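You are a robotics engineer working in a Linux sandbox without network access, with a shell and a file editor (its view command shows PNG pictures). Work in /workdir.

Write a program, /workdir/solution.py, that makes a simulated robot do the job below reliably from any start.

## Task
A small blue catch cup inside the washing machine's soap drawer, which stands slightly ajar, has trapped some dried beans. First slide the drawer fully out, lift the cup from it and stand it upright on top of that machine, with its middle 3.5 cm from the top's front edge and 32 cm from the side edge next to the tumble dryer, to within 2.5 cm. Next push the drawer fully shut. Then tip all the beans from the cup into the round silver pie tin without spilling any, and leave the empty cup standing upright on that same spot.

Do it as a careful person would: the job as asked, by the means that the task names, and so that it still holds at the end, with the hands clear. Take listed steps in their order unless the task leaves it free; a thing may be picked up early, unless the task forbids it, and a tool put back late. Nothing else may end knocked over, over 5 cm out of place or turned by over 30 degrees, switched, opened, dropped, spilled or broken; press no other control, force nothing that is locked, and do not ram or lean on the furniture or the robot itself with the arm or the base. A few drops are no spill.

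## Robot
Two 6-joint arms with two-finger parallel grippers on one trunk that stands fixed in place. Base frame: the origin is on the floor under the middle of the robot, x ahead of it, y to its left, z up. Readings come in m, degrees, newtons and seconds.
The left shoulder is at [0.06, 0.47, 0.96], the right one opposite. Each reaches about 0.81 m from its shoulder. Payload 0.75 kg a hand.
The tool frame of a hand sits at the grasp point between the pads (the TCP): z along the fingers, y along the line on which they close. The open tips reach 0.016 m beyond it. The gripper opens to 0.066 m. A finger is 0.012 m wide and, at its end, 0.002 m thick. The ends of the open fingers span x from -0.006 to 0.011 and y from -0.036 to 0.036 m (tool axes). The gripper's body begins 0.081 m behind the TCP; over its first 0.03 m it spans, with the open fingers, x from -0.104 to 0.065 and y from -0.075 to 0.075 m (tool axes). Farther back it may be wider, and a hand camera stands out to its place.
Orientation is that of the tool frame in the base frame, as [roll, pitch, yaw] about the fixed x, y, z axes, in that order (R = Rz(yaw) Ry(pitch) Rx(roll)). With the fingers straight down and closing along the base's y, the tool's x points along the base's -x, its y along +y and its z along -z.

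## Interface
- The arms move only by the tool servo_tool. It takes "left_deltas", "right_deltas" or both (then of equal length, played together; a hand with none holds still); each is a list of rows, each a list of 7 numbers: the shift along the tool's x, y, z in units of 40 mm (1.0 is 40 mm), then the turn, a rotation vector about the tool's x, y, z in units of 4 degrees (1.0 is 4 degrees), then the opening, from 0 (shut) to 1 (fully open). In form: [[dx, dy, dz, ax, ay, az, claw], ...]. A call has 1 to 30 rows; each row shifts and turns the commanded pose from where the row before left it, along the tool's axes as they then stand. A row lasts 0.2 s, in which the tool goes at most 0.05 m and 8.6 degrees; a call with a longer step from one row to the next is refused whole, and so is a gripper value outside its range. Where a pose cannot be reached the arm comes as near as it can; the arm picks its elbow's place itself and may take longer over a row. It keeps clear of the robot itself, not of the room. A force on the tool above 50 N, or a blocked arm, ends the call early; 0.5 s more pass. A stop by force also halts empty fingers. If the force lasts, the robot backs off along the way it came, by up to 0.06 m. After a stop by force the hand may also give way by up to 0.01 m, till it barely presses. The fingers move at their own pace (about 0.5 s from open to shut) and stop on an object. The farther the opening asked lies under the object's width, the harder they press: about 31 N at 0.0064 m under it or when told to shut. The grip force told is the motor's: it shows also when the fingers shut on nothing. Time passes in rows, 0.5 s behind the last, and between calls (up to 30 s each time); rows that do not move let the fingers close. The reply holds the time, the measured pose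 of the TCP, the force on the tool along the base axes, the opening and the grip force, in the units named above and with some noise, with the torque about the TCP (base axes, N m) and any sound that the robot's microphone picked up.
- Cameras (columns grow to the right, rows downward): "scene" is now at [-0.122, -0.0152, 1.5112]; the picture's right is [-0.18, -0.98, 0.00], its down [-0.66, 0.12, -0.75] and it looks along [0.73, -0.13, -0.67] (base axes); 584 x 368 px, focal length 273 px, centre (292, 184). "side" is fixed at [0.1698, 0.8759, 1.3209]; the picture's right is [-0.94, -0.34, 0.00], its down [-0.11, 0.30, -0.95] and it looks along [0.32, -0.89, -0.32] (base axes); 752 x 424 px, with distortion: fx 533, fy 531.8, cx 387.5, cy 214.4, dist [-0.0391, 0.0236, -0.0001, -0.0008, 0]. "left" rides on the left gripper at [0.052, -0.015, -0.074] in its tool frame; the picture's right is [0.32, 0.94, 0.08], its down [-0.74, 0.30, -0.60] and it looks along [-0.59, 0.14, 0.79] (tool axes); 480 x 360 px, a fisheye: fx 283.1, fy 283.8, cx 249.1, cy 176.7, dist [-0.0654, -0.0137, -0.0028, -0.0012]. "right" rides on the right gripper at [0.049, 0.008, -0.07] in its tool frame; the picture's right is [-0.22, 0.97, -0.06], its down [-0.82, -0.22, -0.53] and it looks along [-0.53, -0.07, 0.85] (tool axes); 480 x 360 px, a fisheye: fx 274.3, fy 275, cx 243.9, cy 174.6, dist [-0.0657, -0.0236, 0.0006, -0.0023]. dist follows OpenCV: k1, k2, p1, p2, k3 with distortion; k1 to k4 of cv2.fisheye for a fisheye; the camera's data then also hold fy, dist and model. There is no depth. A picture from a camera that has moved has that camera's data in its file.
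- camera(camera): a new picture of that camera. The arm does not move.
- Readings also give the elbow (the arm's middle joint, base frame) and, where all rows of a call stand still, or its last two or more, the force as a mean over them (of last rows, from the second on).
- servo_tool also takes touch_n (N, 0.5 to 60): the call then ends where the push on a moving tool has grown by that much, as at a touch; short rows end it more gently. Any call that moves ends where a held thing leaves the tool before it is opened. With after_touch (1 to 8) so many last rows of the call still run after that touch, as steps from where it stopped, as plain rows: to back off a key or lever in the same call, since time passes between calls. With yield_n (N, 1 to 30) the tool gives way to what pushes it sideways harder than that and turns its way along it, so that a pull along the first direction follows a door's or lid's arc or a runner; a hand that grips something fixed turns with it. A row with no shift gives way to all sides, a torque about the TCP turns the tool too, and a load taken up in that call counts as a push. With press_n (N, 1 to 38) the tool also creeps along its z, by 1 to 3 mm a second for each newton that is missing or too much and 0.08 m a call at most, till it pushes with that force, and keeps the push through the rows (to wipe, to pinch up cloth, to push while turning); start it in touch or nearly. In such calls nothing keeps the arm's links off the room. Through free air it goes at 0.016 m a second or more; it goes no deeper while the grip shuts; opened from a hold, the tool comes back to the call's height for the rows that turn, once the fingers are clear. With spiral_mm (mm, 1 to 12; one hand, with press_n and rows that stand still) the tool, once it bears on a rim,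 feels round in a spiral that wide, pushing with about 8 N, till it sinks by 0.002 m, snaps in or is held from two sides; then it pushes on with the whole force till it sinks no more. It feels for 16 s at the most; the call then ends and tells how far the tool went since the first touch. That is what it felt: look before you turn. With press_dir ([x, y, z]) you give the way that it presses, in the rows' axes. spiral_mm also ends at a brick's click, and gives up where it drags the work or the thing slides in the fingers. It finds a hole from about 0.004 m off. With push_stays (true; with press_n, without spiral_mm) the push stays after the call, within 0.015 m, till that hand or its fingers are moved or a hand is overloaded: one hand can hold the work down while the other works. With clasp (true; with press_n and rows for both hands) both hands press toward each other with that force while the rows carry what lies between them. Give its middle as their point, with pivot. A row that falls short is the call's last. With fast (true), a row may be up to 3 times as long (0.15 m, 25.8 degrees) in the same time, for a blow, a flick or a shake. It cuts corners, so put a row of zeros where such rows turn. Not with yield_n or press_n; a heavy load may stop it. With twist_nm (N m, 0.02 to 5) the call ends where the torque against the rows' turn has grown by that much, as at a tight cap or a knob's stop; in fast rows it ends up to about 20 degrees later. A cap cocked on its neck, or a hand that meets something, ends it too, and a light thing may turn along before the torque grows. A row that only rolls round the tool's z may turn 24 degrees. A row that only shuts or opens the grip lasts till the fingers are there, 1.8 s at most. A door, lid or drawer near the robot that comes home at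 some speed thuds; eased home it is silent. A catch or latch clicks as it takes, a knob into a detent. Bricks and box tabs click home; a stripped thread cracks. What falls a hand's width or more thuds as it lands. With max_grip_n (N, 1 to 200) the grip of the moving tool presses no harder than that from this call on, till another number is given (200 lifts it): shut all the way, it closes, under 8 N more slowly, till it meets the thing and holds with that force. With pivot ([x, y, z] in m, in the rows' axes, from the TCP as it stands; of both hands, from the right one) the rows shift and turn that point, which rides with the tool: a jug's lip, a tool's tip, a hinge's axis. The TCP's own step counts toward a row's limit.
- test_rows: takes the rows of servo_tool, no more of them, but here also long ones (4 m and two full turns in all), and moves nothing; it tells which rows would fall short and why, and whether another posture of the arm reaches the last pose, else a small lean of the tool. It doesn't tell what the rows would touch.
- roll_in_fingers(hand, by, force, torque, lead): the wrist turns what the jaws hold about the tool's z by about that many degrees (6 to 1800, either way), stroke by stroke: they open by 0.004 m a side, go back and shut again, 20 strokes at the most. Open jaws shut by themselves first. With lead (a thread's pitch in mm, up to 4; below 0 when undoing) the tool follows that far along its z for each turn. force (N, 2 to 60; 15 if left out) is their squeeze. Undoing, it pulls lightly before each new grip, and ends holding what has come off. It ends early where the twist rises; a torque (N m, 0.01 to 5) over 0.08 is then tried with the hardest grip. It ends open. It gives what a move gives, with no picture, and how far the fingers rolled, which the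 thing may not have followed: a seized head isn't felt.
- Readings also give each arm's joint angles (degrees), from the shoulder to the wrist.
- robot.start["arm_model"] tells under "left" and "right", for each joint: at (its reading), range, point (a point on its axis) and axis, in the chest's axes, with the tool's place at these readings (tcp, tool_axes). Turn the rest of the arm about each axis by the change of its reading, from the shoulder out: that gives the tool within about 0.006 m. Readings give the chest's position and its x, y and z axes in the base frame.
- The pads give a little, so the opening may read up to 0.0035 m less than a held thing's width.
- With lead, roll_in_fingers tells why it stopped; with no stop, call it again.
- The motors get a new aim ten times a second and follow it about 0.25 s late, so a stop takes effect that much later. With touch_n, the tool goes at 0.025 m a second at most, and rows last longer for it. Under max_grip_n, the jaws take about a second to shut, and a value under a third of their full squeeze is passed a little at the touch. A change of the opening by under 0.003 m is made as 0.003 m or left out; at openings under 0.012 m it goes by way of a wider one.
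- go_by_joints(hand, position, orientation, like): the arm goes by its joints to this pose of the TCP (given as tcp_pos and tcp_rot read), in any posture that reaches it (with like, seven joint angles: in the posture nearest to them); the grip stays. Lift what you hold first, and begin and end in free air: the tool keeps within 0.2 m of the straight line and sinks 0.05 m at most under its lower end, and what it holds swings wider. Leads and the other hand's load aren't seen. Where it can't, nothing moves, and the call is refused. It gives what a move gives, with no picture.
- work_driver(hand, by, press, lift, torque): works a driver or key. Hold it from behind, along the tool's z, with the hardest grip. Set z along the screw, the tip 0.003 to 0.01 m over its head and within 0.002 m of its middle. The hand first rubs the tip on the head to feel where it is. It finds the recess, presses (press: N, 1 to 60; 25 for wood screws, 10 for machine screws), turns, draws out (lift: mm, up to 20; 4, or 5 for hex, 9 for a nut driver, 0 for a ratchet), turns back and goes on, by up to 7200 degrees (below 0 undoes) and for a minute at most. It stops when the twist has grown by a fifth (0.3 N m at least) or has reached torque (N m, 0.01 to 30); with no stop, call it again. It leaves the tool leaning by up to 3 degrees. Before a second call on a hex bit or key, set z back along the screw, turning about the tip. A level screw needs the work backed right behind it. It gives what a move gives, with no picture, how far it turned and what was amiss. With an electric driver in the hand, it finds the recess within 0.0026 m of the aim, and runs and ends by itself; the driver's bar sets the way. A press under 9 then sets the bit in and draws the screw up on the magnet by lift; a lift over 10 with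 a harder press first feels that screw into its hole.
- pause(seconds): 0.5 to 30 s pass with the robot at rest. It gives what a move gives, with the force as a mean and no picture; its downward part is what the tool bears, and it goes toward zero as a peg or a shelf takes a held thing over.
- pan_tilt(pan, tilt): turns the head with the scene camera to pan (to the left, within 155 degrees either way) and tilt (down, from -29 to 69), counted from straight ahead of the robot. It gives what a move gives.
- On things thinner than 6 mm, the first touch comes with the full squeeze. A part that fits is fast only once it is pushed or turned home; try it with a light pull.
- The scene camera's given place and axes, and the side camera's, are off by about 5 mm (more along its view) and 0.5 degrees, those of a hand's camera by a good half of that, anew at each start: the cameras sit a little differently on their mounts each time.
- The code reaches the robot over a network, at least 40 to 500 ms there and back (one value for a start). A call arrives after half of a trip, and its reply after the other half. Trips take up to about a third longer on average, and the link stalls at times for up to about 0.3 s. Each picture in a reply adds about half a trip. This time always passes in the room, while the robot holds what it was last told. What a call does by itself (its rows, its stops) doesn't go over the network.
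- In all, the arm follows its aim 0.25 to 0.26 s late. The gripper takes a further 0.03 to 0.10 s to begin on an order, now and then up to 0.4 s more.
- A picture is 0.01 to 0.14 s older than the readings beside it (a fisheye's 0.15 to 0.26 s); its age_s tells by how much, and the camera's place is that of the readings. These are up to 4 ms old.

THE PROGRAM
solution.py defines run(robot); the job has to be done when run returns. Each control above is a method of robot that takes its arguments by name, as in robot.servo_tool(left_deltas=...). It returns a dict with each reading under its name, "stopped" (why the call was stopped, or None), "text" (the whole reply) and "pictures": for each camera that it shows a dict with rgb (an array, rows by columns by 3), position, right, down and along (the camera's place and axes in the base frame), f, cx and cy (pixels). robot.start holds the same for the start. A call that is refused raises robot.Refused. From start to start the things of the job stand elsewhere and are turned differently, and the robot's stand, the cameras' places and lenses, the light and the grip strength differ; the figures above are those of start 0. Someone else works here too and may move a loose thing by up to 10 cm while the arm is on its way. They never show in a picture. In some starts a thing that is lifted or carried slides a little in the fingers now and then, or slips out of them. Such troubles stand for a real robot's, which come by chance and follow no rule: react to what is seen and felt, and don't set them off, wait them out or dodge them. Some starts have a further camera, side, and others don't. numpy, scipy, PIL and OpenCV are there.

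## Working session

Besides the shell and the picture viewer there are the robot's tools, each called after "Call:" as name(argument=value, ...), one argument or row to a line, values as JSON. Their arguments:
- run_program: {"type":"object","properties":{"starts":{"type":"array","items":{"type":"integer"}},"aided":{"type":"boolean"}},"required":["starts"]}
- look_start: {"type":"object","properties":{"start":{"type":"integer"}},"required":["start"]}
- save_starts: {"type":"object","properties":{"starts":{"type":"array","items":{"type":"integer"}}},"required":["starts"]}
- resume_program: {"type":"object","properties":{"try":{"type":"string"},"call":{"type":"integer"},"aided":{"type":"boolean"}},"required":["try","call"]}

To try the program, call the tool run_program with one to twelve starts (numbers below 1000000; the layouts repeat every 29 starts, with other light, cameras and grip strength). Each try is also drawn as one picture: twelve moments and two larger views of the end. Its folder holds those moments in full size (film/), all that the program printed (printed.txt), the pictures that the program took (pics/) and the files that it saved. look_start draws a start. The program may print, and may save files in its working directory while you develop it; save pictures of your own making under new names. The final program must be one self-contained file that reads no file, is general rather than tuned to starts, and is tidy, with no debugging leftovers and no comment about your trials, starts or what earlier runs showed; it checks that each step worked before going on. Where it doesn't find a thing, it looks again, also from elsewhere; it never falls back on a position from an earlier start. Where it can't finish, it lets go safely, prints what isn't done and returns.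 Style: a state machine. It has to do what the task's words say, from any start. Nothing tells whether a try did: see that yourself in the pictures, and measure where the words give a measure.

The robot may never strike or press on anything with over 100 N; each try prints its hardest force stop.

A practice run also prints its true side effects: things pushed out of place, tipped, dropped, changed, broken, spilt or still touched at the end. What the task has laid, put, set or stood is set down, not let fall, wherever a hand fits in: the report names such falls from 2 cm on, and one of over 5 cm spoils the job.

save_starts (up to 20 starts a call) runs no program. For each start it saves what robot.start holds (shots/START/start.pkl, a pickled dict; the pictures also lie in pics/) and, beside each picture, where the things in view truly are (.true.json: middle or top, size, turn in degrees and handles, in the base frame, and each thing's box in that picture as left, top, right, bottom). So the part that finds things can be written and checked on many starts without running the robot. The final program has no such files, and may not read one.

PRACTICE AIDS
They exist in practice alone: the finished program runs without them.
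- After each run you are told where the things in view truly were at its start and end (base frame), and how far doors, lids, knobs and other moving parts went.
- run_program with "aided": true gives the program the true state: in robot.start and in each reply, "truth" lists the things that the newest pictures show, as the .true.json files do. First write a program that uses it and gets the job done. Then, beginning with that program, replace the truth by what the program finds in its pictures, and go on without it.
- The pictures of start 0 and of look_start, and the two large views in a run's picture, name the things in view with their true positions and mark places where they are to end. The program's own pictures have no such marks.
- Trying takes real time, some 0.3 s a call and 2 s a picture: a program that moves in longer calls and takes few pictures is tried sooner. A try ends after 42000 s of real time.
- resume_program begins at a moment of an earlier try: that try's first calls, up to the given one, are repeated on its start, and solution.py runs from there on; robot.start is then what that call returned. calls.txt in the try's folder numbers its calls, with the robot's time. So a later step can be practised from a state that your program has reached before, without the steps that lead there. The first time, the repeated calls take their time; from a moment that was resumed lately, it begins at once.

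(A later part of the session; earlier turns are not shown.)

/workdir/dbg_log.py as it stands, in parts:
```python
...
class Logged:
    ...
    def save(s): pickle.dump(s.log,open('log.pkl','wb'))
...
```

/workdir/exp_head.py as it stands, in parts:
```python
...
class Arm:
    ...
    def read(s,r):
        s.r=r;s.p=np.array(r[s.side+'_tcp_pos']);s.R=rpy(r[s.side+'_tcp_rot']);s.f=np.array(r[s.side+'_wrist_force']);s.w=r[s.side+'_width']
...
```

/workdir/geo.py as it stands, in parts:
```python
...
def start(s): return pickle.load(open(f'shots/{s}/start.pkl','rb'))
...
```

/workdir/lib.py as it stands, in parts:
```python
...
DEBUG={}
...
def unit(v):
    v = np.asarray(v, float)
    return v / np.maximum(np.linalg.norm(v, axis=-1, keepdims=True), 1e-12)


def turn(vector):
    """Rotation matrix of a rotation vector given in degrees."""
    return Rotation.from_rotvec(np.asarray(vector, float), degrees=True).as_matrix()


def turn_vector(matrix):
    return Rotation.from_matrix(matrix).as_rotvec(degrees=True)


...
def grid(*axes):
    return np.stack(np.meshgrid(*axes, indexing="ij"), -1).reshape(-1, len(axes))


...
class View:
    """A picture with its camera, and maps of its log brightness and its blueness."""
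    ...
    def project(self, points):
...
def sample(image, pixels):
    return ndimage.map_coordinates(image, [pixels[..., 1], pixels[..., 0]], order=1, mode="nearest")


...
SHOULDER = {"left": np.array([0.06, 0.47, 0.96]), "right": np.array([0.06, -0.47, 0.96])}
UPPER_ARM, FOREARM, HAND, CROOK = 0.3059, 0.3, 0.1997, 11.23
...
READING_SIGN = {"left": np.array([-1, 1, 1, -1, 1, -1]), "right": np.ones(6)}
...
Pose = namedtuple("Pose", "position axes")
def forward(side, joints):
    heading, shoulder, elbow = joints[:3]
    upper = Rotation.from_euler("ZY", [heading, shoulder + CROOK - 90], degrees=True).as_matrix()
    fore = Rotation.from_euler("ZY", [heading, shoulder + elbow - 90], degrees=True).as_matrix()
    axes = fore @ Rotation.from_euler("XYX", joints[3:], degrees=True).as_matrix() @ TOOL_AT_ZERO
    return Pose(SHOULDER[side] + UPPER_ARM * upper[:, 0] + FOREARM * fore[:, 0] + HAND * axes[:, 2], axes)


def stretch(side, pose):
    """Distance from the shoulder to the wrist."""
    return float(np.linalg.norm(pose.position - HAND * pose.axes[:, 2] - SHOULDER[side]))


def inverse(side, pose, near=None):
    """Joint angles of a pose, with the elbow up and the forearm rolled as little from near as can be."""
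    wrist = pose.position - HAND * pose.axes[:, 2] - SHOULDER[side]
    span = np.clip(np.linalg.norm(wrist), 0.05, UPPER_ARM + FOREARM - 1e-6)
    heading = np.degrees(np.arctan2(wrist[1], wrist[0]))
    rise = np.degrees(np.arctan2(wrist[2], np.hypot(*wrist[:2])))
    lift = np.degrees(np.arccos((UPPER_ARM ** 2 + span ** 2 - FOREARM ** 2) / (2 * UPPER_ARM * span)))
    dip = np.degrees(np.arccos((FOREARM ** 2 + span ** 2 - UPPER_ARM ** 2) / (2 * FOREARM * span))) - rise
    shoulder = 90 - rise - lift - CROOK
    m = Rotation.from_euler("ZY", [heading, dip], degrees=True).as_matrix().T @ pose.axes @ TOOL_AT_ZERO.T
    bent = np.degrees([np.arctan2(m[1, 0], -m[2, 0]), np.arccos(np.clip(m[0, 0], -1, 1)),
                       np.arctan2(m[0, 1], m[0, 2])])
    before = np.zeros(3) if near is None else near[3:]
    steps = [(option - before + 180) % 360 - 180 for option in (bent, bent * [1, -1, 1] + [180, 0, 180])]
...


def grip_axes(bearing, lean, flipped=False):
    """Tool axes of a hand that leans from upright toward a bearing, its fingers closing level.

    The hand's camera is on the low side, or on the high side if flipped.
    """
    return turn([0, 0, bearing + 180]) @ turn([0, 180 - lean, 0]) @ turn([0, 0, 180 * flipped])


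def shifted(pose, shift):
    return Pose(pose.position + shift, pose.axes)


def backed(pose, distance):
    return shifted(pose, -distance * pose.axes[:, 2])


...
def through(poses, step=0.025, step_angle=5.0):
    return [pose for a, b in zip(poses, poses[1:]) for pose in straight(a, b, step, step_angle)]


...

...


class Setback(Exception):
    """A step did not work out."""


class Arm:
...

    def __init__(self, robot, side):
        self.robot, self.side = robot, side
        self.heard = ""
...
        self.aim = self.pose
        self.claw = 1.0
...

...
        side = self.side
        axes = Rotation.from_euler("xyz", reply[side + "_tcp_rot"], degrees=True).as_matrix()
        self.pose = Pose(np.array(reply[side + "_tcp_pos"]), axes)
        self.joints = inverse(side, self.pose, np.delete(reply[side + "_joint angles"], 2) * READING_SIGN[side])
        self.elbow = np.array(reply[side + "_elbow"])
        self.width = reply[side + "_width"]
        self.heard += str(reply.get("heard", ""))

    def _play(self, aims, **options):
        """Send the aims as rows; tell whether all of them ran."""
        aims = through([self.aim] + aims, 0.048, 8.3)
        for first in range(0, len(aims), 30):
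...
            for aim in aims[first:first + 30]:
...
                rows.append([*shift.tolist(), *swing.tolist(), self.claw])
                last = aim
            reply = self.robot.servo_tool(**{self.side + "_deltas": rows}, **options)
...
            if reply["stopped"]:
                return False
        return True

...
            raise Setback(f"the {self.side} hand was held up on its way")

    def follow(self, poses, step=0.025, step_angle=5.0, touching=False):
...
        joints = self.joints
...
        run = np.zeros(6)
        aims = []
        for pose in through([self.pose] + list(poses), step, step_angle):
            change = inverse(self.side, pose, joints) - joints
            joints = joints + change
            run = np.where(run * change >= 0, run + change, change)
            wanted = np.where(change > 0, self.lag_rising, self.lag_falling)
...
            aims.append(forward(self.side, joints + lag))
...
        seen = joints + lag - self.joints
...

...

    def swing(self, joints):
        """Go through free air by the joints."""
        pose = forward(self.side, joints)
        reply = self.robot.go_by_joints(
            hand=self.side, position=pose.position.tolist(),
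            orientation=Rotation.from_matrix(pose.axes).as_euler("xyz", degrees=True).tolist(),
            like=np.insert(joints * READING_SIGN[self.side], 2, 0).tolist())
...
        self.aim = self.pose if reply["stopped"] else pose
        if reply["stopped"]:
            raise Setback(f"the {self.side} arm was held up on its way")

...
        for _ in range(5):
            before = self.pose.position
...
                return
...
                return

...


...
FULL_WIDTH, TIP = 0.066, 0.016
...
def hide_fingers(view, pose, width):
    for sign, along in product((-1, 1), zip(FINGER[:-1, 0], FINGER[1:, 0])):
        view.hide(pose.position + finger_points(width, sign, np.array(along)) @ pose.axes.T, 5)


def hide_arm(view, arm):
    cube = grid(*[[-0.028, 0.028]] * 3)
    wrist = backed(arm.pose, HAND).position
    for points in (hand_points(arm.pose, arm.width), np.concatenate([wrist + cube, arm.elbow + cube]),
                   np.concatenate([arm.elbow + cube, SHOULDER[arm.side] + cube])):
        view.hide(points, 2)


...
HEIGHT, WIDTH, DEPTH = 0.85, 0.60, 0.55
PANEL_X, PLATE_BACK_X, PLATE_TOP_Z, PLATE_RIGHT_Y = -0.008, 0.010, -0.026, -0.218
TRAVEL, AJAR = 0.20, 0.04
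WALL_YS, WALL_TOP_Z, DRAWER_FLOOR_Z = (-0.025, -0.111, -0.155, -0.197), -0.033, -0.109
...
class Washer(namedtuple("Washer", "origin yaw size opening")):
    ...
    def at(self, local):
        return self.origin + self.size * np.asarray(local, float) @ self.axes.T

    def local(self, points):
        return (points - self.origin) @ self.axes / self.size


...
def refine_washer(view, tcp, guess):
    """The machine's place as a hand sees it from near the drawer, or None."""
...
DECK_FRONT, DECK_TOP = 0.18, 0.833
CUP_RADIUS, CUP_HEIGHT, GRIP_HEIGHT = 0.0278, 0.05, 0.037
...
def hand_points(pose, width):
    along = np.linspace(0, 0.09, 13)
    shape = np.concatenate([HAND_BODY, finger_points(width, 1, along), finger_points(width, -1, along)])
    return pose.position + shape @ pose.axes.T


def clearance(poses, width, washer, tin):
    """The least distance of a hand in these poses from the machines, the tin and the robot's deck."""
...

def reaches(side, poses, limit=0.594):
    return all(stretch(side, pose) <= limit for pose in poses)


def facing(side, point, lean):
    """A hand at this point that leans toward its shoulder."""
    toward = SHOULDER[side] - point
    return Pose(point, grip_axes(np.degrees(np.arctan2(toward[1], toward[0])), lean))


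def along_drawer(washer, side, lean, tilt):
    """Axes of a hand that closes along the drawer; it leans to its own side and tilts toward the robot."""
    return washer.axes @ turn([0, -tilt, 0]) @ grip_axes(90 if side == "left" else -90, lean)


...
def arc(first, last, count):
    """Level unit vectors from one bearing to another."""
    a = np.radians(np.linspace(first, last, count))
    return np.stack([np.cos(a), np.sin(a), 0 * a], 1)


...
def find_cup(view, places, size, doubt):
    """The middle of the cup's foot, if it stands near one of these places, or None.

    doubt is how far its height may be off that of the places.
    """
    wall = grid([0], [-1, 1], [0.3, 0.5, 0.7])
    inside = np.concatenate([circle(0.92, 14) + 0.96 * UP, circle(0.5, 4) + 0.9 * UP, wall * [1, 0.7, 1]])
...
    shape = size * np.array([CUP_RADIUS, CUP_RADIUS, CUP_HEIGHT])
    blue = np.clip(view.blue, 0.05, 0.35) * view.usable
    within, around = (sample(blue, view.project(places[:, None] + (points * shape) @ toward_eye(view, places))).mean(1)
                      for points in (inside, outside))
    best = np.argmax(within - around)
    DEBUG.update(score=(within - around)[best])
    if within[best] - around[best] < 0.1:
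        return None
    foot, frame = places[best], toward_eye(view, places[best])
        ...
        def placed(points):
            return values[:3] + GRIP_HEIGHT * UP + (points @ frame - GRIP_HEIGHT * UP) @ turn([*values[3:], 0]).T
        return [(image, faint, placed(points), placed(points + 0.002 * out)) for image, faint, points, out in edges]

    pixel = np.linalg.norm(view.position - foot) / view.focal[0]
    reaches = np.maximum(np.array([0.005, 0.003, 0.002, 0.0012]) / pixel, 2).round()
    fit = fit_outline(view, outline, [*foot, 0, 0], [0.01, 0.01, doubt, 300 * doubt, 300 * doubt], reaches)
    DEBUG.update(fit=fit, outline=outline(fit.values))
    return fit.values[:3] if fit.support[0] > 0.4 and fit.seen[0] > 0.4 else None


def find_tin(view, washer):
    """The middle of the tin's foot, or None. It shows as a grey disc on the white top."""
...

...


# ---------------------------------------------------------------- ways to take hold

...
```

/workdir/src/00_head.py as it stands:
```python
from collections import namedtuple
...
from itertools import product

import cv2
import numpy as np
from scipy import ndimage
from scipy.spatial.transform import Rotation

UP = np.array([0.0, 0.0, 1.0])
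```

```bash
cd /workdir && python - <<'E'
s=open('src/30_arm.py').read()
a=s.index('class Arm:')
s=s[:a]+'''class Arm:
    """One arm. Its joints trail their aim, so the aim leads each by the lag seen in that direction."""

    def __init__(self, robot, side):
        self.robot, self.side = robot, side
        self.heard = ""
        self._read(robot.start)
        self.aim = self.pose
        self.claw = 1.0
        self.lag_rising = np.array([0.25, -0.2, -0.1, 0.15, 0.0, 0.15])
        self.lag_falling = np.array([-0.25, -2.2, -0.75, -0.15, -0.3, -0.15])

    def _read(self, reply):
        side = self.side
        axes = Rotation.from_euler("xyz", reply[side + "_tcp_rot"], degrees=True).as_matrix()
        self.pose = Pose(np.array(reply[side + "_tcp_pos"]), axes)
        self.joints = inverse(side, self.pose, np.delete(reply[side + "_joint angles"], 2) * READING_SIGN[side])
        self.elbow = np.array(reply[side + "_elbow"])
        self.width = reply[side + "_width"]
        self.heard += str(reply.get("heard", ""))

    def _play(self, aims, **options):
        """Send the aims as rows; tell whether all of them ran."""
        aims = through([self.aim] + aims, 0.048, 8.3)
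        for first in range(0, len(aims), 30):
            rows, last = [], self.aim
            for aim in aims[first:first + 30]:
                shift = last.axes.T @ (aim.position - last.position) / 0.04
                swing = turn_vector(last.axes.T @ aim.axes) / 4
                rows.append([*shift.tolist(), *swing.tolist(), self.claw])
                last = aim
            reply = self.robot.servo_tool(**{self.side + "_deltas": rows}, **options)
            self._read(reply)
            self.aim = self.pose if reply["stopped"] else last
            if reply["stopped"]:
                return False
        return True

    def _arrive(self, aims, goal, within):
        if not self._play(aims + aims[-1:]) or np.linalg.norm(self.pose.position - goal.position) > within:
            raise Setback(f"the {self.side} hand was held up on its way")

    def follow(self, poses, step=0.025, step_angle=5.0, touching=False):
        """Go straight from pose to pose. A hand that is touching something may fall farther short."""
        joints = self.joints
        lag = np.clip(inverse(self.side, self.aim, joints) - joints, -MOST_LAG, MOST_LAG)
        run = np.zeros(6)
        aims = []
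        for pose in through([self.pose] + list(poses), step, step_angle):
            change = inverse(self.side, pose, joints) - joints
            joints = joints + change
            run = np.where(run * change >= 0, run + change, change)
            wanted = np.where(change > 0, self.lag_rising, self.lag_falling)
            lag = lag + (wanted - lag) * np.minimum(np.abs(change) / 0.2, 1)
            aims.append(forward(self.side, joints + lag))
        self._arrive(aims, poses[-1], 0.06 if touching else 0.03)
        seen = joints + lag - self.joints
        gain = 0.3 * (np.abs(seen - lag) < 1.2) * (not touching)
        self.lag_rising += gain * (run > 1) * (seen - self.lag_rising)
        self.lag_falling += gain * (run < -1) * (seen - self.lag_falling)

    def advance(self, position, run_up=False):
        """Go on to a nearby position with the lag as it is; a run-up frees joints that stick."""
        aim = shifted(self.aim, position - self.pose.position)
        aside = 0.008 * unit(np.cross(UP, position - SHOULDER[self.side]))
        way = [shifted(backed(aim, 0.035), aside), backed(aim, 0.015)] if run_up else []
        self._arrive(through([self.aim, *way, aim], 0.008), Pose(position, aim.axes), 0.025 if run_up else 0.016)

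    def swing(self, joints):
        """Go through free air by the joints."""
        pose = forward(self.side, joints)
        reply = self.robot.go_by_joints(
            hand=self.side, position=pose.position.tolist(),
            orientation=Rotation.from_matrix(pose.axes).as_euler("xyz", degrees=True).tolist(),
            like=np.insert(joints * READING_SIGN[self.side], 2, 0).tolist())
        self._read(reply)
        self.aim = self.pose if reply["stopped"] else pose
        if reply["stopped"]:
            raise Setback(f"the {self.side} arm was held up on its way")

    def press(self, direction, force):
        """Creep along a direction till the hand stands still, pushing with that force."""
        for _ in range(5):
            before = self.pose.position
            if not self._play([self.aim] * 6, press_n=force, press_dir=(self.aim.axes.T @ direction).tolist()):
                return
            gone = (self.pose.position - before) @ direction
            self.aim = shifted(self.aim, gone * direction)
            if gone < 0.0012:
                return

    def set_claw(self, width, force=None):
        self.claw = width / FULL_WIDTH
        self._play([self.aim] * 3, **({"max_grip_n": force} if force else {}))


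'''
s=s.replace('''class Setback(Exception)''','''MOST_LAG = np.array([2.0, 4.0, 3.0, 1.0, 1.5, 1.0])


class Setback(Exception)''')
open('src/30_arm.py','w').write(s)

s=open('src/60_finders.py').read()
s=s.replace('''    outside = np.concatenate([1.3 * arc(70, 290, 12) + 1.15 * UP, wall * [1, 1.4, 1], 1.2 * arc(-40, 40, 4) - 0.15 * UP])
''','''    far, near = arc(70, 290, 8), arc(-40, 40, 4)
    outside = np.concatenate([1.12 * far + 1.06 * UP, 1.3 * far + 1.15 * UP, wall * [1, 1.2, 1], wall * [1, 1.4, 1],
                              1.15 * near - 0.12 * UP])
''')
s+='''def holds_beans(view, foot, size):
    """Whether something red lies on the floor of the cup, seen from straight above."""
    steps = np.linspace(-0.7, 0.7, 57)
    floor = grid(steps, steps, [0.2])
    floor = floor[np.linalg.norm(floor[:, :2], axis=1) < 0.7]
    share = np.mean(sample(view.blue, view.project(foot + size * CUP_RADIUS * floor)) < -0.1)
    DEBUG.update(share=share)
    return share > 0.006


'''
open('src/60_finders.py','w').write(s)
E
cat > src/70_job.py <<'E'
# ---------------------------------------------------------------- ways to take hold

SPOT_FROM_FRONT, SPOT_FROM_SIDE = 0.035, 0.32
# Where one hand stands the cup on the robot's deck for the other, if neither reaches both ends of its way.
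RELAY = np.array([0.115, 0.0, DECK_TOP])
PINCH_WIDTH, GRIP_FORCE, POUR_LEAN = 0.05, 12, 65


class Pinch(namedtuple("Pinch", "side y lean tilt")):
    """A hold on the top edge of the drawer's front plate."""

    def pose(self, washer):
        """The open hand astride the plate, one fingertip in the gap behind it."""
        axes = along_drawer(washer, self.side, self.lean, self.tilt)
        rearward = axes[:, 1] * np.sign(axes[:, 1] @ washer.axes[:, 0])
        edge = washer.at([PLATE_BACK_X - washer.opening, self.y, PLATE_TOP_Z])
        return Pose(edge + rearward * (0.009 - PINCH_WIDTH / 2), axes)

    def pulled(self, washer, opening):
        return Pose(washer.at([-opening, self.y, PLATE_TOP_Z - 0.01]), along_drawer(washer, self.side, self.lean, 6))


class Grip(namedtuple("Grip", "side lean drawer_axes")):
    """A hold on the cup's wall. Outside the drawer the hand just leans toward its shoulder."""

    def upright(self, foot):
        return facing(self.side, foot + GRIP_HEIGHT * UP, self.lean)

    def pose(self, foot):
        return self.upright(foot) if self.drawer_axes is None else Pose(foot + GRIP_HEIGHT * UP, self.drawer_axes)


def approach(pose):
    return [backed(pose, distance) for distance in (0, 0.02, 0.045, 0.09)]


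def plate_push(washer, side, opening, lean):
    """The shut hand just touching the front of a drawer that is so far out."""
    tip = washer.at([0, PLATE_RIGHT_Y / 2, PLATE_TOP_Z - 0.032])
    away = tip - SHOULDER[side]
    slant = np.clip(np.degrees(np.arctan2(away[1], away[0])) - washer.yaw, -30, 30)
    axes = grip_axes(washer.yaw + 180 + slant, lean)
    pose = backed(Pose(tip, axes), TIP)
    points = washer.local(hand_points(pose, 0))
    foremost = points[points[:, 2] < PLATE_TOP_Z, 0].max()
    return shifted(pose, washer.axes[:, 0] * washer.size * (PANEL_X - opening - foremost))


def pouring(side, tin):
    """The poses of a hand that rolls the cup over low above the tin, as near its middle as it reaches, or None."""
    toward = unit((SHOULDER[side] - tin) * [1, 1, 0])
    way = 1 if side == "left" else -1
    for short in np.arange(0.005, 0.061, 0.005):
        over = tin + toward * short - way * np.cross(UP, toward) * 0.025
        poses = []
        for roll, height, more_lean in ((0, 0.095, 0), (45, 0.088, 0), (90, 0.088, 0), (130, 0.083, 0),
                                        (160, 0.083, 0), (172, 0.105, 10)):
            pose = facing(side, over + height * UP + 0.001 * more_lean * toward, POUR_LEAN + more_lean)
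            poses.append(Pose(pose.position, pose.axes @ turn([0, 0, way * roll])))
        if reaches(side, poses, 0.598):
            return poses
    return None


def looking_down(side, point, eye):
    """A hand whose camera, at eye in the tool's axes, looks down from this point."""
    axes = facing(side, point, 32).axes @ turn([0, 0, 165 if side == "left" else -165])
    return Pose(point - axes @ eye, axes)


# ---------------------------------------------------------------- the job

HEAD_TURNS = ((-8, 50), (-18, 44), (6, 46), (-32, 52), (20, 54))
STEPS = ("slide the drawer out", "stand the cup on its spot", "push the drawer shut",
         "tip the beans into the tin", "leave the empty cup on its spot")


class Job:
    """A state machine: each state does one thing, checks it and names the state to come."""

    def __init__(self, robot):
        self.robot = robot
        self.arms = {side: Arm(robot, side) for side in SHOULDER}
        self.washer = self.tin = self.cup = None
        self.grip = None
        self.steps_done = 0

    def run(self):
        state, setbacks = self.survey, 0
        for _ in range(40):
            try:
                state = state()
            except (Setback, self.robot.Refused) as trouble:
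                print(f"{state.__name__}: {trouble}")
                setbacks += 1
                self.let_go()
            if state is None or setbacks > 10:
                break
        left_over = STEPS[self.steps_done:]
        print("Not done: " + "; ".join(left_over) if left_over else "The job is done.")

    # ------------------------------------------------------------ states

    def survey(self):
        for arm in self.arms.values():
            self.park(arm)
        self.robot.pan_tilt(pan=HEAD_TURNS[0][0], tilt=HEAD_TURNS[0][1])
        self.washer = self.look_for("the washing machine", find_washer)
        return self.open_drawer

    def open_drawer(self):
        self.look_for_tin()
        self.look_at_drawer()
        pinch = self.choose_pinch()
        arm, seen = self.arms[pinch.side], self.washer
        arm.set_claw(PINCH_WIDTH)
        self.come_to(arm, backed(pinch.pose(seen), 0.09))
        for distance in (0.04, 0.035):
            seen = refine_washer(self.hand_view(arm), arm.pose.position, seen) or seen
            arm.advance(backed(pinch.pose(seen), distance).position, run_up=distance < 0.04)
        arm.advance(pinch.pose(seen).position)
        arm.set_claw(0, GRIP_FORCE)
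        if arm.width < 0.012:
            raise Setback("the fingers missed the drawer's front")
        stages = np.minimum([seen.opening + 0.06, TRAVEL], TRAVEL - 0.005)
        arm.follow([pinch.pulled(seen, opening) for opening in stages], 0.01, 3.0, touching=True)
        for force in (14, 24, 36):
            arm.press(-seen.axes[:, 0], force)
            at_stop = arm.width > 0.012 and abs(seen.local(arm.pose.position)[0] + TRAVEL) < 0.012
            if at_stop or arm.width < 0.012:
                break
        arm.follow([arm.pose], touching=True)
        arm.set_claw(PINCH_WIDTH)
        self.withdraw(arm)
        if not at_stop and self.look_at_drawer() < TRAVEL - 0.008:
            raise Setback("the drawer is not fully out")
        self.washer = self.washer._replace(opening=TRAVEL)
        self.steps_done = 1
        return self.place_cup

    def place_cup(self):
        self.look_for_cup()
        if np.linalg.norm(self.cup - self.spot) < 0.013:
            if self.steps_done in (1, 4):
                self.steps_done += 1
            return {2: self.shut_drawer, 3: self.pour, 5: None}[self.steps_done]
        self.look_for_tin()
        grip, foot = self.choose_carry()
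        self.take_cup(grip)
        self.stand_cup(foot)
        return self.place_cup

    def shut_drawer(self):
        self.look_at_drawer()
        washer = self.washer
        side = next((side for side in self.arms if reaches(side, [plate_push(washer, side, -0.02, 40)])), "right")
        arm = self.arms[side]
        first = max((plate_push(washer, side, washer.opening + 0.025, lean) for lean in (40, 30, 20, 10)),
                    key=lambda pose: min(self.room([pose], 0), 0.015))
        arm.set_claw(0, GRIP_FORCE)
        self.come_to(arm, shifted(first, 0.07 * UP))
        arm.follow([first], 0.015)
        arm.heard = ""
        arm.follow([plate_push(washer, side, max(share * washer.opening, 0.008), 40) for share in (0.5, 0)],
                   0.01, 3.0, touching=True)
        for force in (14, 24, 36):
            arm.press(washer.axes[:, 0], force)
            if "click" in arm.heard:
                break
        arm.follow([shifted(arm.pose, 0.015 * UP - 0.04 * washer.axes[:, 0])], touching=True)
        self.withdraw(arm)
        if self.look_at_drawer() > 0.025:
            raise Setback("the drawer is still out")
        self.washer = washer._replace(opening=0)
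        self.steps_done = 3
        return self.pour

    def pour(self):
        self.look_for_cup()
        self.look_for_tin()
        grip = self.choose_pour(self.cup)
        if grip is None:
            if self.choose_pour(self.spot) is None or np.linalg.norm(self.cup - self.spot) < 0.013:
                raise Setback("no hand reaches both the cup and the tin")
            return self.place_cup
        self.take_cup(grip)
        self.lift_cup(self.washer.origin[2] + 0.058)
        for _ in range(3):
            tin, poses = self.tin, pouring(grip.side, self.tin)
            if poses is None:
                raise Setback("the tin is out of this hand's reach")
            self.carry(poses[:1])
            self.look_for_tin()
            if np.linalg.norm(self.tin - tin) < 0.022:
                self.carry(poses[1:3], 4.0)
                self.carry(poses[3:], 2.5)
                self.carry(poses[-2::-1], 7.0)
                self.stand_cup(self.spot)
                return self.check_empty
        raise Setback("the tin's place is in doubt")

    def check_empty(self):
        self.look_for_cup()
        poses = {side: looking_down(side, self.cup + 0.19 * UP, self.eye(side)) for side in self.arms}
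        arm = self.arms[min(poses, key=lambda side: stretch(side, poses[side]))]
        self.come_to(arm, poses[arm.side])
        view = self.hand_view(arm)
        self.cup = self.cup_from_hand(view)
        self.withdraw(arm)
        if holds_beans(view, self.cup, self.washer.size):
            print("check_empty: beans are left in the cup")
            return self.pour
        self.steps_done = 4
        return self.place_cup

    # ------------------------------------------------------------ looking

    def head_view(self):
        view = View(self.robot.camera(camera="scene")["pictures"]["scene"])
        for arm in self.arms.values():
            hide_arm(view, arm)
        return view

    def hand_view(self, arm):
        view = View(self.robot.camera(camera=arm.side)["pictures"][arm.side])
        hide_fingers(view, arm.pose, arm.width)
        return view

    def eye(self, side):
        """The place of a hand's camera in the tool's axes."""
        pose = Arm(self.robot, side).pose
        return (self.robot.start["pictures"][side]["position"] - pose.position) @ pose.axes

    def look_for(self, name, find):
        """Look with the head, first as it stands and then turned in other ways."""
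        found = find(self.head_view())
        for pan, tilt in HEAD_TURNS[1:] + HEAD_TURNS[:1]:
            if found is None:
                self.robot.pan_tilt(pan=pan, tilt=tilt)
                found = find(self.head_view())
        if found is None:
            raise Setback(f"{name} is not in sight")
        return found

    def look_for_tin(self):
        self.tin = self.look_for("the tin", lambda view: find_tin(view, self.washer))

    def look_at_drawer(self):
        self.head_view()
        return self.washer.opening if self.steps_done == 0 else 0

    def look_for_cup(self):
        washer, step = self.washer, 0.005
        drawer = washer.at(grid(np.arange(0.035 - washer.opening, 0.01, step),
                                np.arange(WALL_YS[-1] + 0.02, WALL_YS[0] - 0.02, step), [DRAWER_FLOOR_Z]))
        top = washer.at(grid(np.arange(0, DEPTH, step), np.arange(-WIDTH, 0, step), [0]))
        deck = grid(np.arange(0, DECK_FRONT, step), np.arange(-0.15, 0.15, step), [DECK_TOP])
        places = np.concatenate([drawer, top, deck])
        likely = drawer if self.cup is None else places[np.linalg.norm(places - self.cup, axis=1) < 0.13]
        on_the_way = places[washer.local(places)[:, 0] < 0.2]

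        def find(view):
            found = find_cup(view, likely, washer.size, 0.001)
            return find_cup(view, on_the_way, washer.size, 0.001) if found is None else found

        self.cup = self.look_for("the cup", find)

    def cup_from_hand(self, view):
        steps = np.arange(-0.036, 0.037, 0.003)
        foot = find_cup(view, self.cup + grid(steps, steps, [-0.012, -0.006, 0, 0.006, 0.012]), self.washer.size, 0.01)
        if foot is None or np.linalg.norm(foot - self.cup) > 0.035:
            raise Setback("the cup is not where it was")
        return foot

    # ------------------------------------------------------------ choosing

    @property
    def spot(self):
        return self.washer.origin + self.washer.axes @ [SPOT_FROM_FRONT, -SPOT_FROM_SIDE, 0]

    def room(self, poses, width):
        return clearance(poses, width, self.washer, self.tin)

    def choose_pinch(self):
        """The hold on the drawer with the most room; among equals the most upright, by the left hand."""
        options = {}
        for pinch in map(Pinch._make, product(self.arms, (-0.068, -0.06, -0.076), (0, 15, 30), (22, 30, 38, 8))):
            way = approach(pinch.pose(self.washer))
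            if reaches(pinch.side, way):
                awkward = 3 * (pinch.side == "right") + 0.1 * pinch.lean + 0.05 * abs(pinch.tilt - 22)
                options[pinch] = min(1000 * self.room(way, PINCH_WIDTH), 8) - awkward
        if not options:
            raise Setback("the drawer is out of reach")
        return max(options, key=options.get)

    def choose_carry(self):
        """A hold on the cup, and where that hand is to take it: to its spot, or else to the relay."""
        in_drawer = self.cup[2] < min(self.washer.origin[2], DECK_TOP) - 0.04
        postures = list(product((0, 5, 10, 14), (0, 6, 12, 18, -8, -16)) if in_drawer else product((15, 30, 45, 60), [0]))
        options = []
        for side, (lean, tilt), (foot, detour) in product(self.arms, postures, ((self.spot, 0), (RELAY, 3))):
            grip = Grip(side, lean, along_drawer(self.washer, side, lean, tilt) if in_drawer else None)
            way = approach(grip.pose(self.cup))
            if reaches(side, way + [grip.upright(foot), grip.upright(foot + 0.055 * UP)]):
                awkward = detour + (0.1 if in_drawer else 0.01) * lean + 0.15 * abs(tilt)
                options.append((min(1000 * self.room(way, FULL_WIDTH), 8) - awkward, grip, foot))
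        if not options:
            raise Setback("the cup is out of reach")
        return max(options, key=lambda option: option[0])[1:]

    def choose_pour(self, foot):
        """The hold on a cup standing here with which it gets nearest to the tin's middle, or None."""
        options = {}
        for side in ("right", "left"):
            grip, poses = Grip(side, POUR_LEAN, None), pouring(side, self.tin)
            way = approach(grip.pose(foot))
            if poses and reaches(side, way + [grip.pose(self.spot)], 0.599) and self.room(way, FULL_WIDTH) > 0:
                options[grip] = np.linalg.norm(poses[0].position - self.tin)
        return min(options, key=options.get, default=None)

    # ------------------------------------------------------------ handling

    def park(self, arm):
        arm.swing(inverse(arm.side, Pose(SHOULDER[arm.side] + [0.22, 0, 0.2], grip_axes(180, 0))))

    def safely_above(self, arm, pose):
        high = shifted(pose, max(self.washer.origin[2] + 0.17 - pose.position[2], 0.03) * UP)
        while not reaches(arm.side, [high], 0.585):
            high = shifted(high, 0.01 * unit(SHOULDER[arm.side] - backed(high, HAND).position))
        return high

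    def come_to(self, arm, pose):
        arm.swing(inverse(arm.side, self.safely_above(arm, pose), np.array([0, 0, 0, 0, 45, 0])))
        arm.follow([pose], 0.02)

    def withdraw(self, arm):
        """Back the hand out the way its fingers point, and park it."""
        clear = shifted(backed(arm.pose, 0.06), 0.012 * UP)
        arm.follow([clear], 0.008, touching=True)
        arm.follow([self.safely_above(arm, backed(clear, 0.03))], touching=True)
        self.park(arm)

    def take_cup(self, grip):
        """Line the fingers up with the cup by the hand's camera, and close them on it."""
        arm = self.arms[grip.side]
        arm.set_claw(FULL_WIDTH)
        self.come_to(arm, backed(grip.pose(self.cup), 0.1))
        self.cup = self.cup_from_hand(self.hand_view(arm))
        near = 0.042 + 0.012 * np.sin(np.radians(grip.lean))
        for attempt in range(6):
            arm.advance(backed(grip.pose(self.cup), near).position, run_up=attempt > 0)
            self.cup = self.cup_from_hand(self.hand_view(arm))
            off = (grip.pose(self.cup).position - arm.pose.position) @ arm.pose.axes
            if abs(off[0]) < 0.007 and abs(off[1]) < 0.0012 + 0.0003 * attempt:
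                break
        arm.advance(grip.pose(self.cup).position)
        arm.set_claw(0, GRIP_FORCE)
        self.grip = grip
        self.check_hold()

    def check_hold(self):
        if abs(self.arms[self.grip.side].width + 0.003 - 2 * CUP_RADIUS * self.washer.size) > 0.008:
            self.grip = None
            raise Setback("the cup is not between the fingers")

    def carry(self, poses, step_angle=4.0, step=0.02):
        self.arms[self.grip.side].follow(poses, step, step_angle)
        self.check_hold()

    def lift_cup(self, level):
        """Raise the cup's foot to this level, out of the drawer the way the hand went in."""
        pose = self.arms[self.grip.side].pose
        rise = level + GRIP_HEIGHT - pose.position[2]
        if rise > 0:
            inward = self.washer.axes[:, 0]
            slope = 0 if self.grip.drawer_axes is None else self.grip.drawer_axes[:, 2] @ inward
            self.carry([shifted(pose, rise * (UP - slope * inward))], step=0.012)

    def stand_cup(self, foot):
        """Carry the cup over to a place, let it down till it stands, and leave it."""
        arm, top = self.arms[self.grip.side], self.washer.origin[2]
        over_top = max(foot[2], self.cup[2]) > top - 0.02 and max(foot[0], self.cup[0]) > DECK_FRONT + 0.1
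        level = top + 0.055 if over_top else max(top + PLATE_TOP_Z, DECK_TOP) + 0.03
        self.lift_cup(level)
        self.carry([self.grip.upright(np.array([*foot[:2], level])), self.grip.upright(foot + 0.018 * UP)])
        arm.advance(self.grip.upright(foot + 0.003 * UP).position)
        arm.press(-UP, 4)
        arm.set_claw(FULL_WIDTH)
        self.grip, self.cup = None, foot
        self.withdraw(arm)

    def let_go(self):
        """After a setback: put the cup down if it is held, and get the hands clear."""
        with suppress(Setback, self.robot.Refused):
            if self.grip:
                self.stand_cup(self.spot if reaches(self.grip.side, [self.grip.upright(self.spot)], 0.6) else RELAY)
        self.grip = None
        for arm in self.arms.values():
            with suppress(Setback, self.robot.Refused):
                if self.washer and np.linalg.norm((arm.pose.position - SHOULDER[arm.side])[:2]) > 0.26:
                    arm.set_claw(min(arm.width + 0.015, FULL_WIDTH))
                    self.withdraw(arm)


E
cat > aided.py <<'E'
class Watched(Job):
    def __getattribute__(s,n):
        f=object.__getattribute__(s,n)
        if n in('choose_pinch','choose_carry','choose_pour','look_for_cup','look_for_tin','cup_from_hand','look_at_drawer','take_cup','stand_cup','let_go'):
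            def g(*a):
                r=f(*a);s.robot.notes.append((len(s.robot.log),n,repr(r),None if s.cup is None else np.array(s.cup),s.tin,tuple(s.washer or ()),DEBUG.get('score'),DEBUG.get('share')));return r
            return g
        return f
def run(robot):
    robot=Logged(robot);robot.notes=[]
    try: Watched(robot).run()
    finally: robot.save();pickle.dump(robot.notes,open('notes.pkl','wb'))
E
python - <<'E'
s=open('/workdir/src/60_finders.py').read()
s=s.replace("return (fit.values[:3], fit.values[3:]) if","return fit.values[:3] if").replace("The cup near one of these places: the middle of its foot and its slant in degrees, or None.","The middle of the cup's foot, if it stands near one of these places, or None.")
open('/workdir/src/60_finders.py','w').write(s)
s=open('/workdir/src/00_head.py').read()
s=s.replace('from itertools','from contextlib import suppress\nfrom itertools')
open('/workdir/src/00_head.py','w').write(s)
s=open('/workdir/src/50_room.py').read()
s=s.replace('limit=0.598','limit=0.594').replace(', plate=True','').replace('[:None if plate else -1]','')
open('/workdir/src/50_room.py','w').write(s)
s=open('/workdir/src/70_job.py').read()
s=s.replace(", np.array([0, 0, 0, 0, 45, 0])))","))")
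open('/workdir/src/70_job.py','w').write(s)
s=open('/workdir/src/20_kin.py').read()
s=s.replace('''    return np.concatenate([[heading, shoulder, dip - shoulder + 90], before + min(steps, key=np.linalg.norm)])''','''    return np.concatenate([[heading, shoulder, dip - shoulder + 90], before + min(steps, key=lambda s: abs(s[0]))])''').replace("the wrist turned as little","the forearm rolled as little")
open('/workdir/src/20_kin.py','w').write(s)
E
cat > dev.sh <<'E'
#!/bin/bash
cd /workdir; ./build.sh; cat lib.py dbg_log.py aided.py > solution.py; python -c "import solution"
E
chmod +x dev.sh; ./dev.sh
```

```text
(no output)
```

Call:
run_program(
  starts=[4,27,8,16],
  aided=true,
)

```text
start 4: the program ran to its end; ended at 337 s after 248 calls; force stops 0; side effects: wick cup tipped; picture: runs/012_start4/film.png
truly, at the start (base frame, m): washing machine soap drawer middle [0.484, 0.048, 0.75], slid to 0.039 (shut 0.0, open 0.195); humidity cup middle [0.511, 0.087, 0.746], turned 173.0 degrees; washing machine top top [0.692, -0.16, 0.828], turned -97.0 degrees; pie tin middle [0.539, 0.053, 0.846], turned -86.0 degrees; washing machine program dial middle [0.412, -0.121, 0.756], turned to -0.0 degrees (shut 0.0, open 315.0); washing machine power button middle [0.402, -0.272, 0.741], slid to -0.0 (shut 0.0, open 0.002); tumble dryer power button middle [0.459, 0.35, 0.741], slid to -0.0 (shut 0.0, open 0.002)
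truly, at the end (base frame, m): washing machine soap drawer middle [0.522, 0.043, 0.75], slid to -0.0 (shut 0.0, open 0.195); humidity cup middle [0.601, 0.044, 0.858], turned -157.0 degrees; pie tin middle [0.59, 0.03, 0.846], turned -86.0 degrees; linen napkin middle [0.685, 0.39, 0.829], its own corners [[0.857, 0.522, 0.829], [0.564, 0.56, 0.829], [0.52, 0.267, 0.829], [0.813, 0.229, 0.832]], 100% lying open; coffee bag middle [0.666, -0.235, 0.933], turned 36.0 degrees; washing machine program dial middle [0.412, -0.121, 0.756], turned to -0.0 degrees (shut 0.0, open 315.0); tumble dryer power button middle [0.459, 0.35, 0.741], slid to -0.0 (shut 0.0, open 0.002); tumble dryer program dial middle [0.469, 0.501, 0.756], turned to -0.0 degrees (shut 0.0, open 315.0)
truly, parts that move: washing machine soap drawer slides from 0 (shut) to 195 (open) mm: 39 at the start, -0 to 195.1 on the way, -0 at the end; washing machine program dial turns from 0 (shut) to 315 (open) degrees: -0 at the start, -0 to -0 on the way, -0 at the end; washing machine power button slides from 0 (shut) to 2 (open) mm: -0 at the start, -0 to -0 on the way, -0 at the end; tumble dryer power button slides from 0 (shut) to 2 (open) mm: -0 at the start, -0 to -0 on the way, -0 at the end; tumble dryer program dial turns from 0 (shut) to 315 (open) degrees: -0 at the start, -0 to -0 on the way, -0 at the end; washing machine start button slides from 0 (shut) to 2 (open) mm: -0 at the start, -0 to -0 on the way, -0 at the end; tumble dryer start button slides from 0 (shut) to 2 (open) mm: -0 at the start, -0 to -0 on the way, -0 at the end; washing machine door turns from 0 (shut) to 130 (open) degrees: 0 at the start, 0 to 0 on the way, 0 at the end
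open_drawer: the left hand was held up on its way
pour: the right hand was held up on its way
place_cup: the cup is not where it was
place_cup: the cup is not where it was
place_cup: the cup is not where it was
place_cup: the cup is not in sight
place_cup: the cup is not in sight
place_cup: the cup is not in sight
place_cup: the cup is not in sight
place_cup: the cup is not in sight
place_cup: the cup is not in sight
Not done: tip the beans into the tin; leave the empty cup on its spot

start 27: the program ran to its end; ended at 356 s after 170 calls; force stops 0; side effects: none; picture: runs/012_start27/film.png
truly, at the start (base frame, m): washing machine soap drawer middle [0.587, -0.092, 0.775], slid to 0.04 (shut 0.0, open 0.2); humidity cup middle [0.634, -0.077, 0.771], turned 136.0 degrees; washing machine top top [0.627, -0.391, 0.855], turned -134.0 degrees; pie tin middle [0.698, -0.264, 0.874], turned 66.0 degrees; washing machine program dial middle [0.424, -0.185, 0.782], turned to -0.0 degrees (shut 0.0, open 315.0); washing machine power button middle [0.321, -0.301, 0.766], slid to -0.0 (shut 0.0, open 0.002)
truly, at the end (base frame, m): washing machine soap drawer middle [0.525, -0.032, 0.775], slid to 0.1265 (shut 0.0, open 0.2); humidity cup middle [0.585, -0.039, 0.771], turned 96.0 degrees; washing machine top top [0.627, -0.391, 0.855], turned -134.0 degrees; pie tin middle [0.698, -0.264, 0.874], turned 66.0 degrees; can of soup middle [0.568, -0.448, 0.91], turned -100.0 degrees; washing machine start button middle [0.247, -0.376, 0.766], slid to -0.0 (shut 0.0, open 0.002); washing machine power button middle [0.321, -0.301, 0.766], slid to -0.0 (shut 0.0, open 0.002)
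truly, parts that move: washing machine soap drawer slides from 0 (shut) to 200 (open) mm: 40 at the start, 40 to 126.7 on the way, 126.5 at the end; washing machine program dial turns from 0 (shut) to 315 (open) degrees: -0 at the start, -0 to -0 on the way, -0 at the end; washing machine power button slides from 0 (shut) to 2 (open) mm: -0 at the start, -0 to -0 on the way, -0 at the end; washing machine start button slides from 0 (shut) to 2 (open) mm: -0 at the start, -0 to -0 on the way, -0 at the end; tumble dryer start button slides from 0 (shut) to 2 (open) mm: -0 at the start, -0 to -0 on the way, -0 at the end; tumble dryer power button slides from 0 (shut) to 2 (open) mm: -0 at the start, -0 to -0 on the way, -0 at the end; tumble dryer program dial turns from 0 (shut) to 315 (open) degrees: -0 at the start, -0 to -0 on the way, -0 at the end; washing machine door turns from 0 (shut) to 130 (open) degrees: 0 at the start, 0 to 0 on the way, 0 at the end
open_drawer: the left hand was held up on its way
open_drawer: the fingers missed the drawer's front
open_drawer: the fingers missed the drawer's front
open_drawer: the fingers missed the drawer's front
open_drawer: the fingers missed the drawer's front
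open_drawer: the fingers missed the drawer's front
open_drawer: the fingers missed the drawer's front
open_drawer: the fingers missed the drawer's front
open_drawer: the fingers missed the drawer's front
open_drawer: the fingers missed the drawer's front
open_drawer: the fingers missed the drawer's front
Not done: slide the drawer out; stand the cup on its spot; push the drawer shut; tip the beans into the tin; leave the empty cup on its spot

start 8: the program ran to its end; ended at 346 s after 202 calls; force stops 1, the hardest at 50 N; side effects: wick cup tipped; picture: runs/012_start8/film.png
truly, at the start (base frame, m): washing machine soap drawer middle [0.564, -0.07, 0.763], slid to 0.04 (shut 0.0, open 0.2); humidity cup middle [0.591, -0.028, 0.76], turned 175.0 degrees; washing machine top top [0.787, -0.273, 0.844], turned -95.0 degrees; pie tin middle [0.625, -0.047, 0.862], turned 91.0 degrees; washing machine program dial middle [0.499, -0.246, 0.77], turned to -0.0 degrees (shut 0.0, open 315.0); tumble dryer start button middle [0.517, 0.134, 0.754], slid to -0.0 (shut 0.0, open 0.002)
truly, at the end (base frame, m): washing machine soap drawer middle [0.604, -0.073, 0.763], slid to -0.0 (shut 0.0, open 0.2); humidity cup middle [0.571, -0.052, 0.883], turned -35.0 degrees; washing machine top top [0.787, -0.273, 0.844], turned -95.0 degrees; pie tin middle [0.625, -0.047, 0.862], turned 91.0 degrees; mason jar middle [0.588, -0.474, 0.921], turned -167.0 degrees
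truly, parts that move: washing machine soap drawer slides from 0 (shut) to 200 (open) mm: 40 at the start, -0 to 200 on the way, -0 at the end; washing machine program dial turns from 0 (shut) to 315 (open) degrees: -0 at the start, -0 to -0 on the way, -0 at the end; tumble dryer start button slides from 0 (shut) to 2 (open) mm: -0 at the start, -0 to -0 on the way, -0 at the end; tumble dryer power button slides from 0 (shut) to 2 (open) mm: -0 at the start, -0 to -0 on the way, -0 at the end; tumble dryer program dial turns from 0 (shut) to 315 (open) degrees: -0 at the start, -0 to -0 on the way, -0 at the end; washing machine door turns from 0 (shut) to 130 (open) degrees: 0 at the start, 0 to 0 on the way, 0 at the end; washing machine power button slides from 0 (shut) to 2 (open) mm: -0 at the start, -0 to -0 on the way, -0 at the end; washing machine start button slides from 0 (shut) to 2 (open) mm: -0 at the start, -0 to -0 on the way, -0 at the end
pour: the right hand was held up on its way
place_cup: the cup is not where it was
place_cup: the cup is not where it was
place_cup: the cup is not where it was
place_cup: the cup is not where it was
place_cup: the cup is not where it was
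place_cup: the cup is not where it was
place_cup: the cup is not where it was
place_cup: the cup is not where it was
place_cup: the cup is not where it was
place_cup: the cup is not where it was
Not done: tip the beans into the tin; leave the empty cup on its spot

start 16: the program ran to its end; ended at 334 s after 193 calls; force stops 0; side effects: none; picture: runs/012_start16/film.png
truly, at the start (base frame, m): washing machine soap drawer middle [0.568, 0.065, 0.762], slid to 0.0391 (shut 0.0, open 0.196); humidity cup middle [0.595, 0.105, 0.759], turned 174.0 degrees; washing machine top top [0.781, -0.14, 0.841], turned -96.0 degrees; pie tin middle [0.639, 0.076, 0.859], turned 76.0 degrees; washing machine program dial middle [0.499, -0.106, 0.769], turned to -0.0 degrees (shut 0.0, open 315.0)
truly, at the end (base frame, m): washing machine soap drawer middle [0.607, 0.061, 0.762], slid to -0.0 (shut 0.0, open 0.196); humidity cup middle [0.551, -0.134, 0.865], turned 138.0 degrees; washing machine top top [0.781, -0.14, 0.841], turned -96.0 degrees; pie tin middle [0.639, 0.076, 0.859], turned 76.0 degrees
truly, parts that move: washing machine soap drawer slides from 0 (shut) to 196 (open) mm: 39.1 at the start, -0 to 195.7 on the way, -0 at the end; washing machine program dial turns from 0 (shut) to 315 (open) degrees: -0 at the start, -0 to -0 on the way, -0 at the end; wash room light switch turns from 0 (shut) to 50 (open) degrees: 50 at the start, 50 to 50 on the way, 50 at the end; tumble dryer start button slides from 0 (shut) to 2 (open) mm: -0 at the start, -0 to -0 on the way, -0 at the end; tumble dryer power button slides from 0 (shut) to 2 (open) mm: -0 at the start, -0 to -0 on the way, -0 at the end; washing machine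 power button slides from 0 (shut) to 2 (open) mm: -0 at the start, -0 to -0 on the way, -0 at the end; tumble dryer program dial turns from 0 (shut) to 315 (open) degrees: -0 at the start, -0 to -0 on the way, -0 at the end; washing machine door turns from 0 (shut) to 130 (open) degrees: 0 at the start, 0 to 0 on the way, 0 at the end
check_empty: the cup is not where it was
check_empty: the cup is not where it was
check_empty: the cup is not where it was
check_empty: the cup is not where it was
check_empty: the cup is not where it was
check_empty: the cup is not where it was
check_empty: the cup is not where it was
check_empty: the cup is not where it was
check_empty: the cup is not where it was
check_empty: the cup is not where it was
check_empty: the cup is not where it was
Not done: tip the beans into the tin; leave the empty cup on its spot
```

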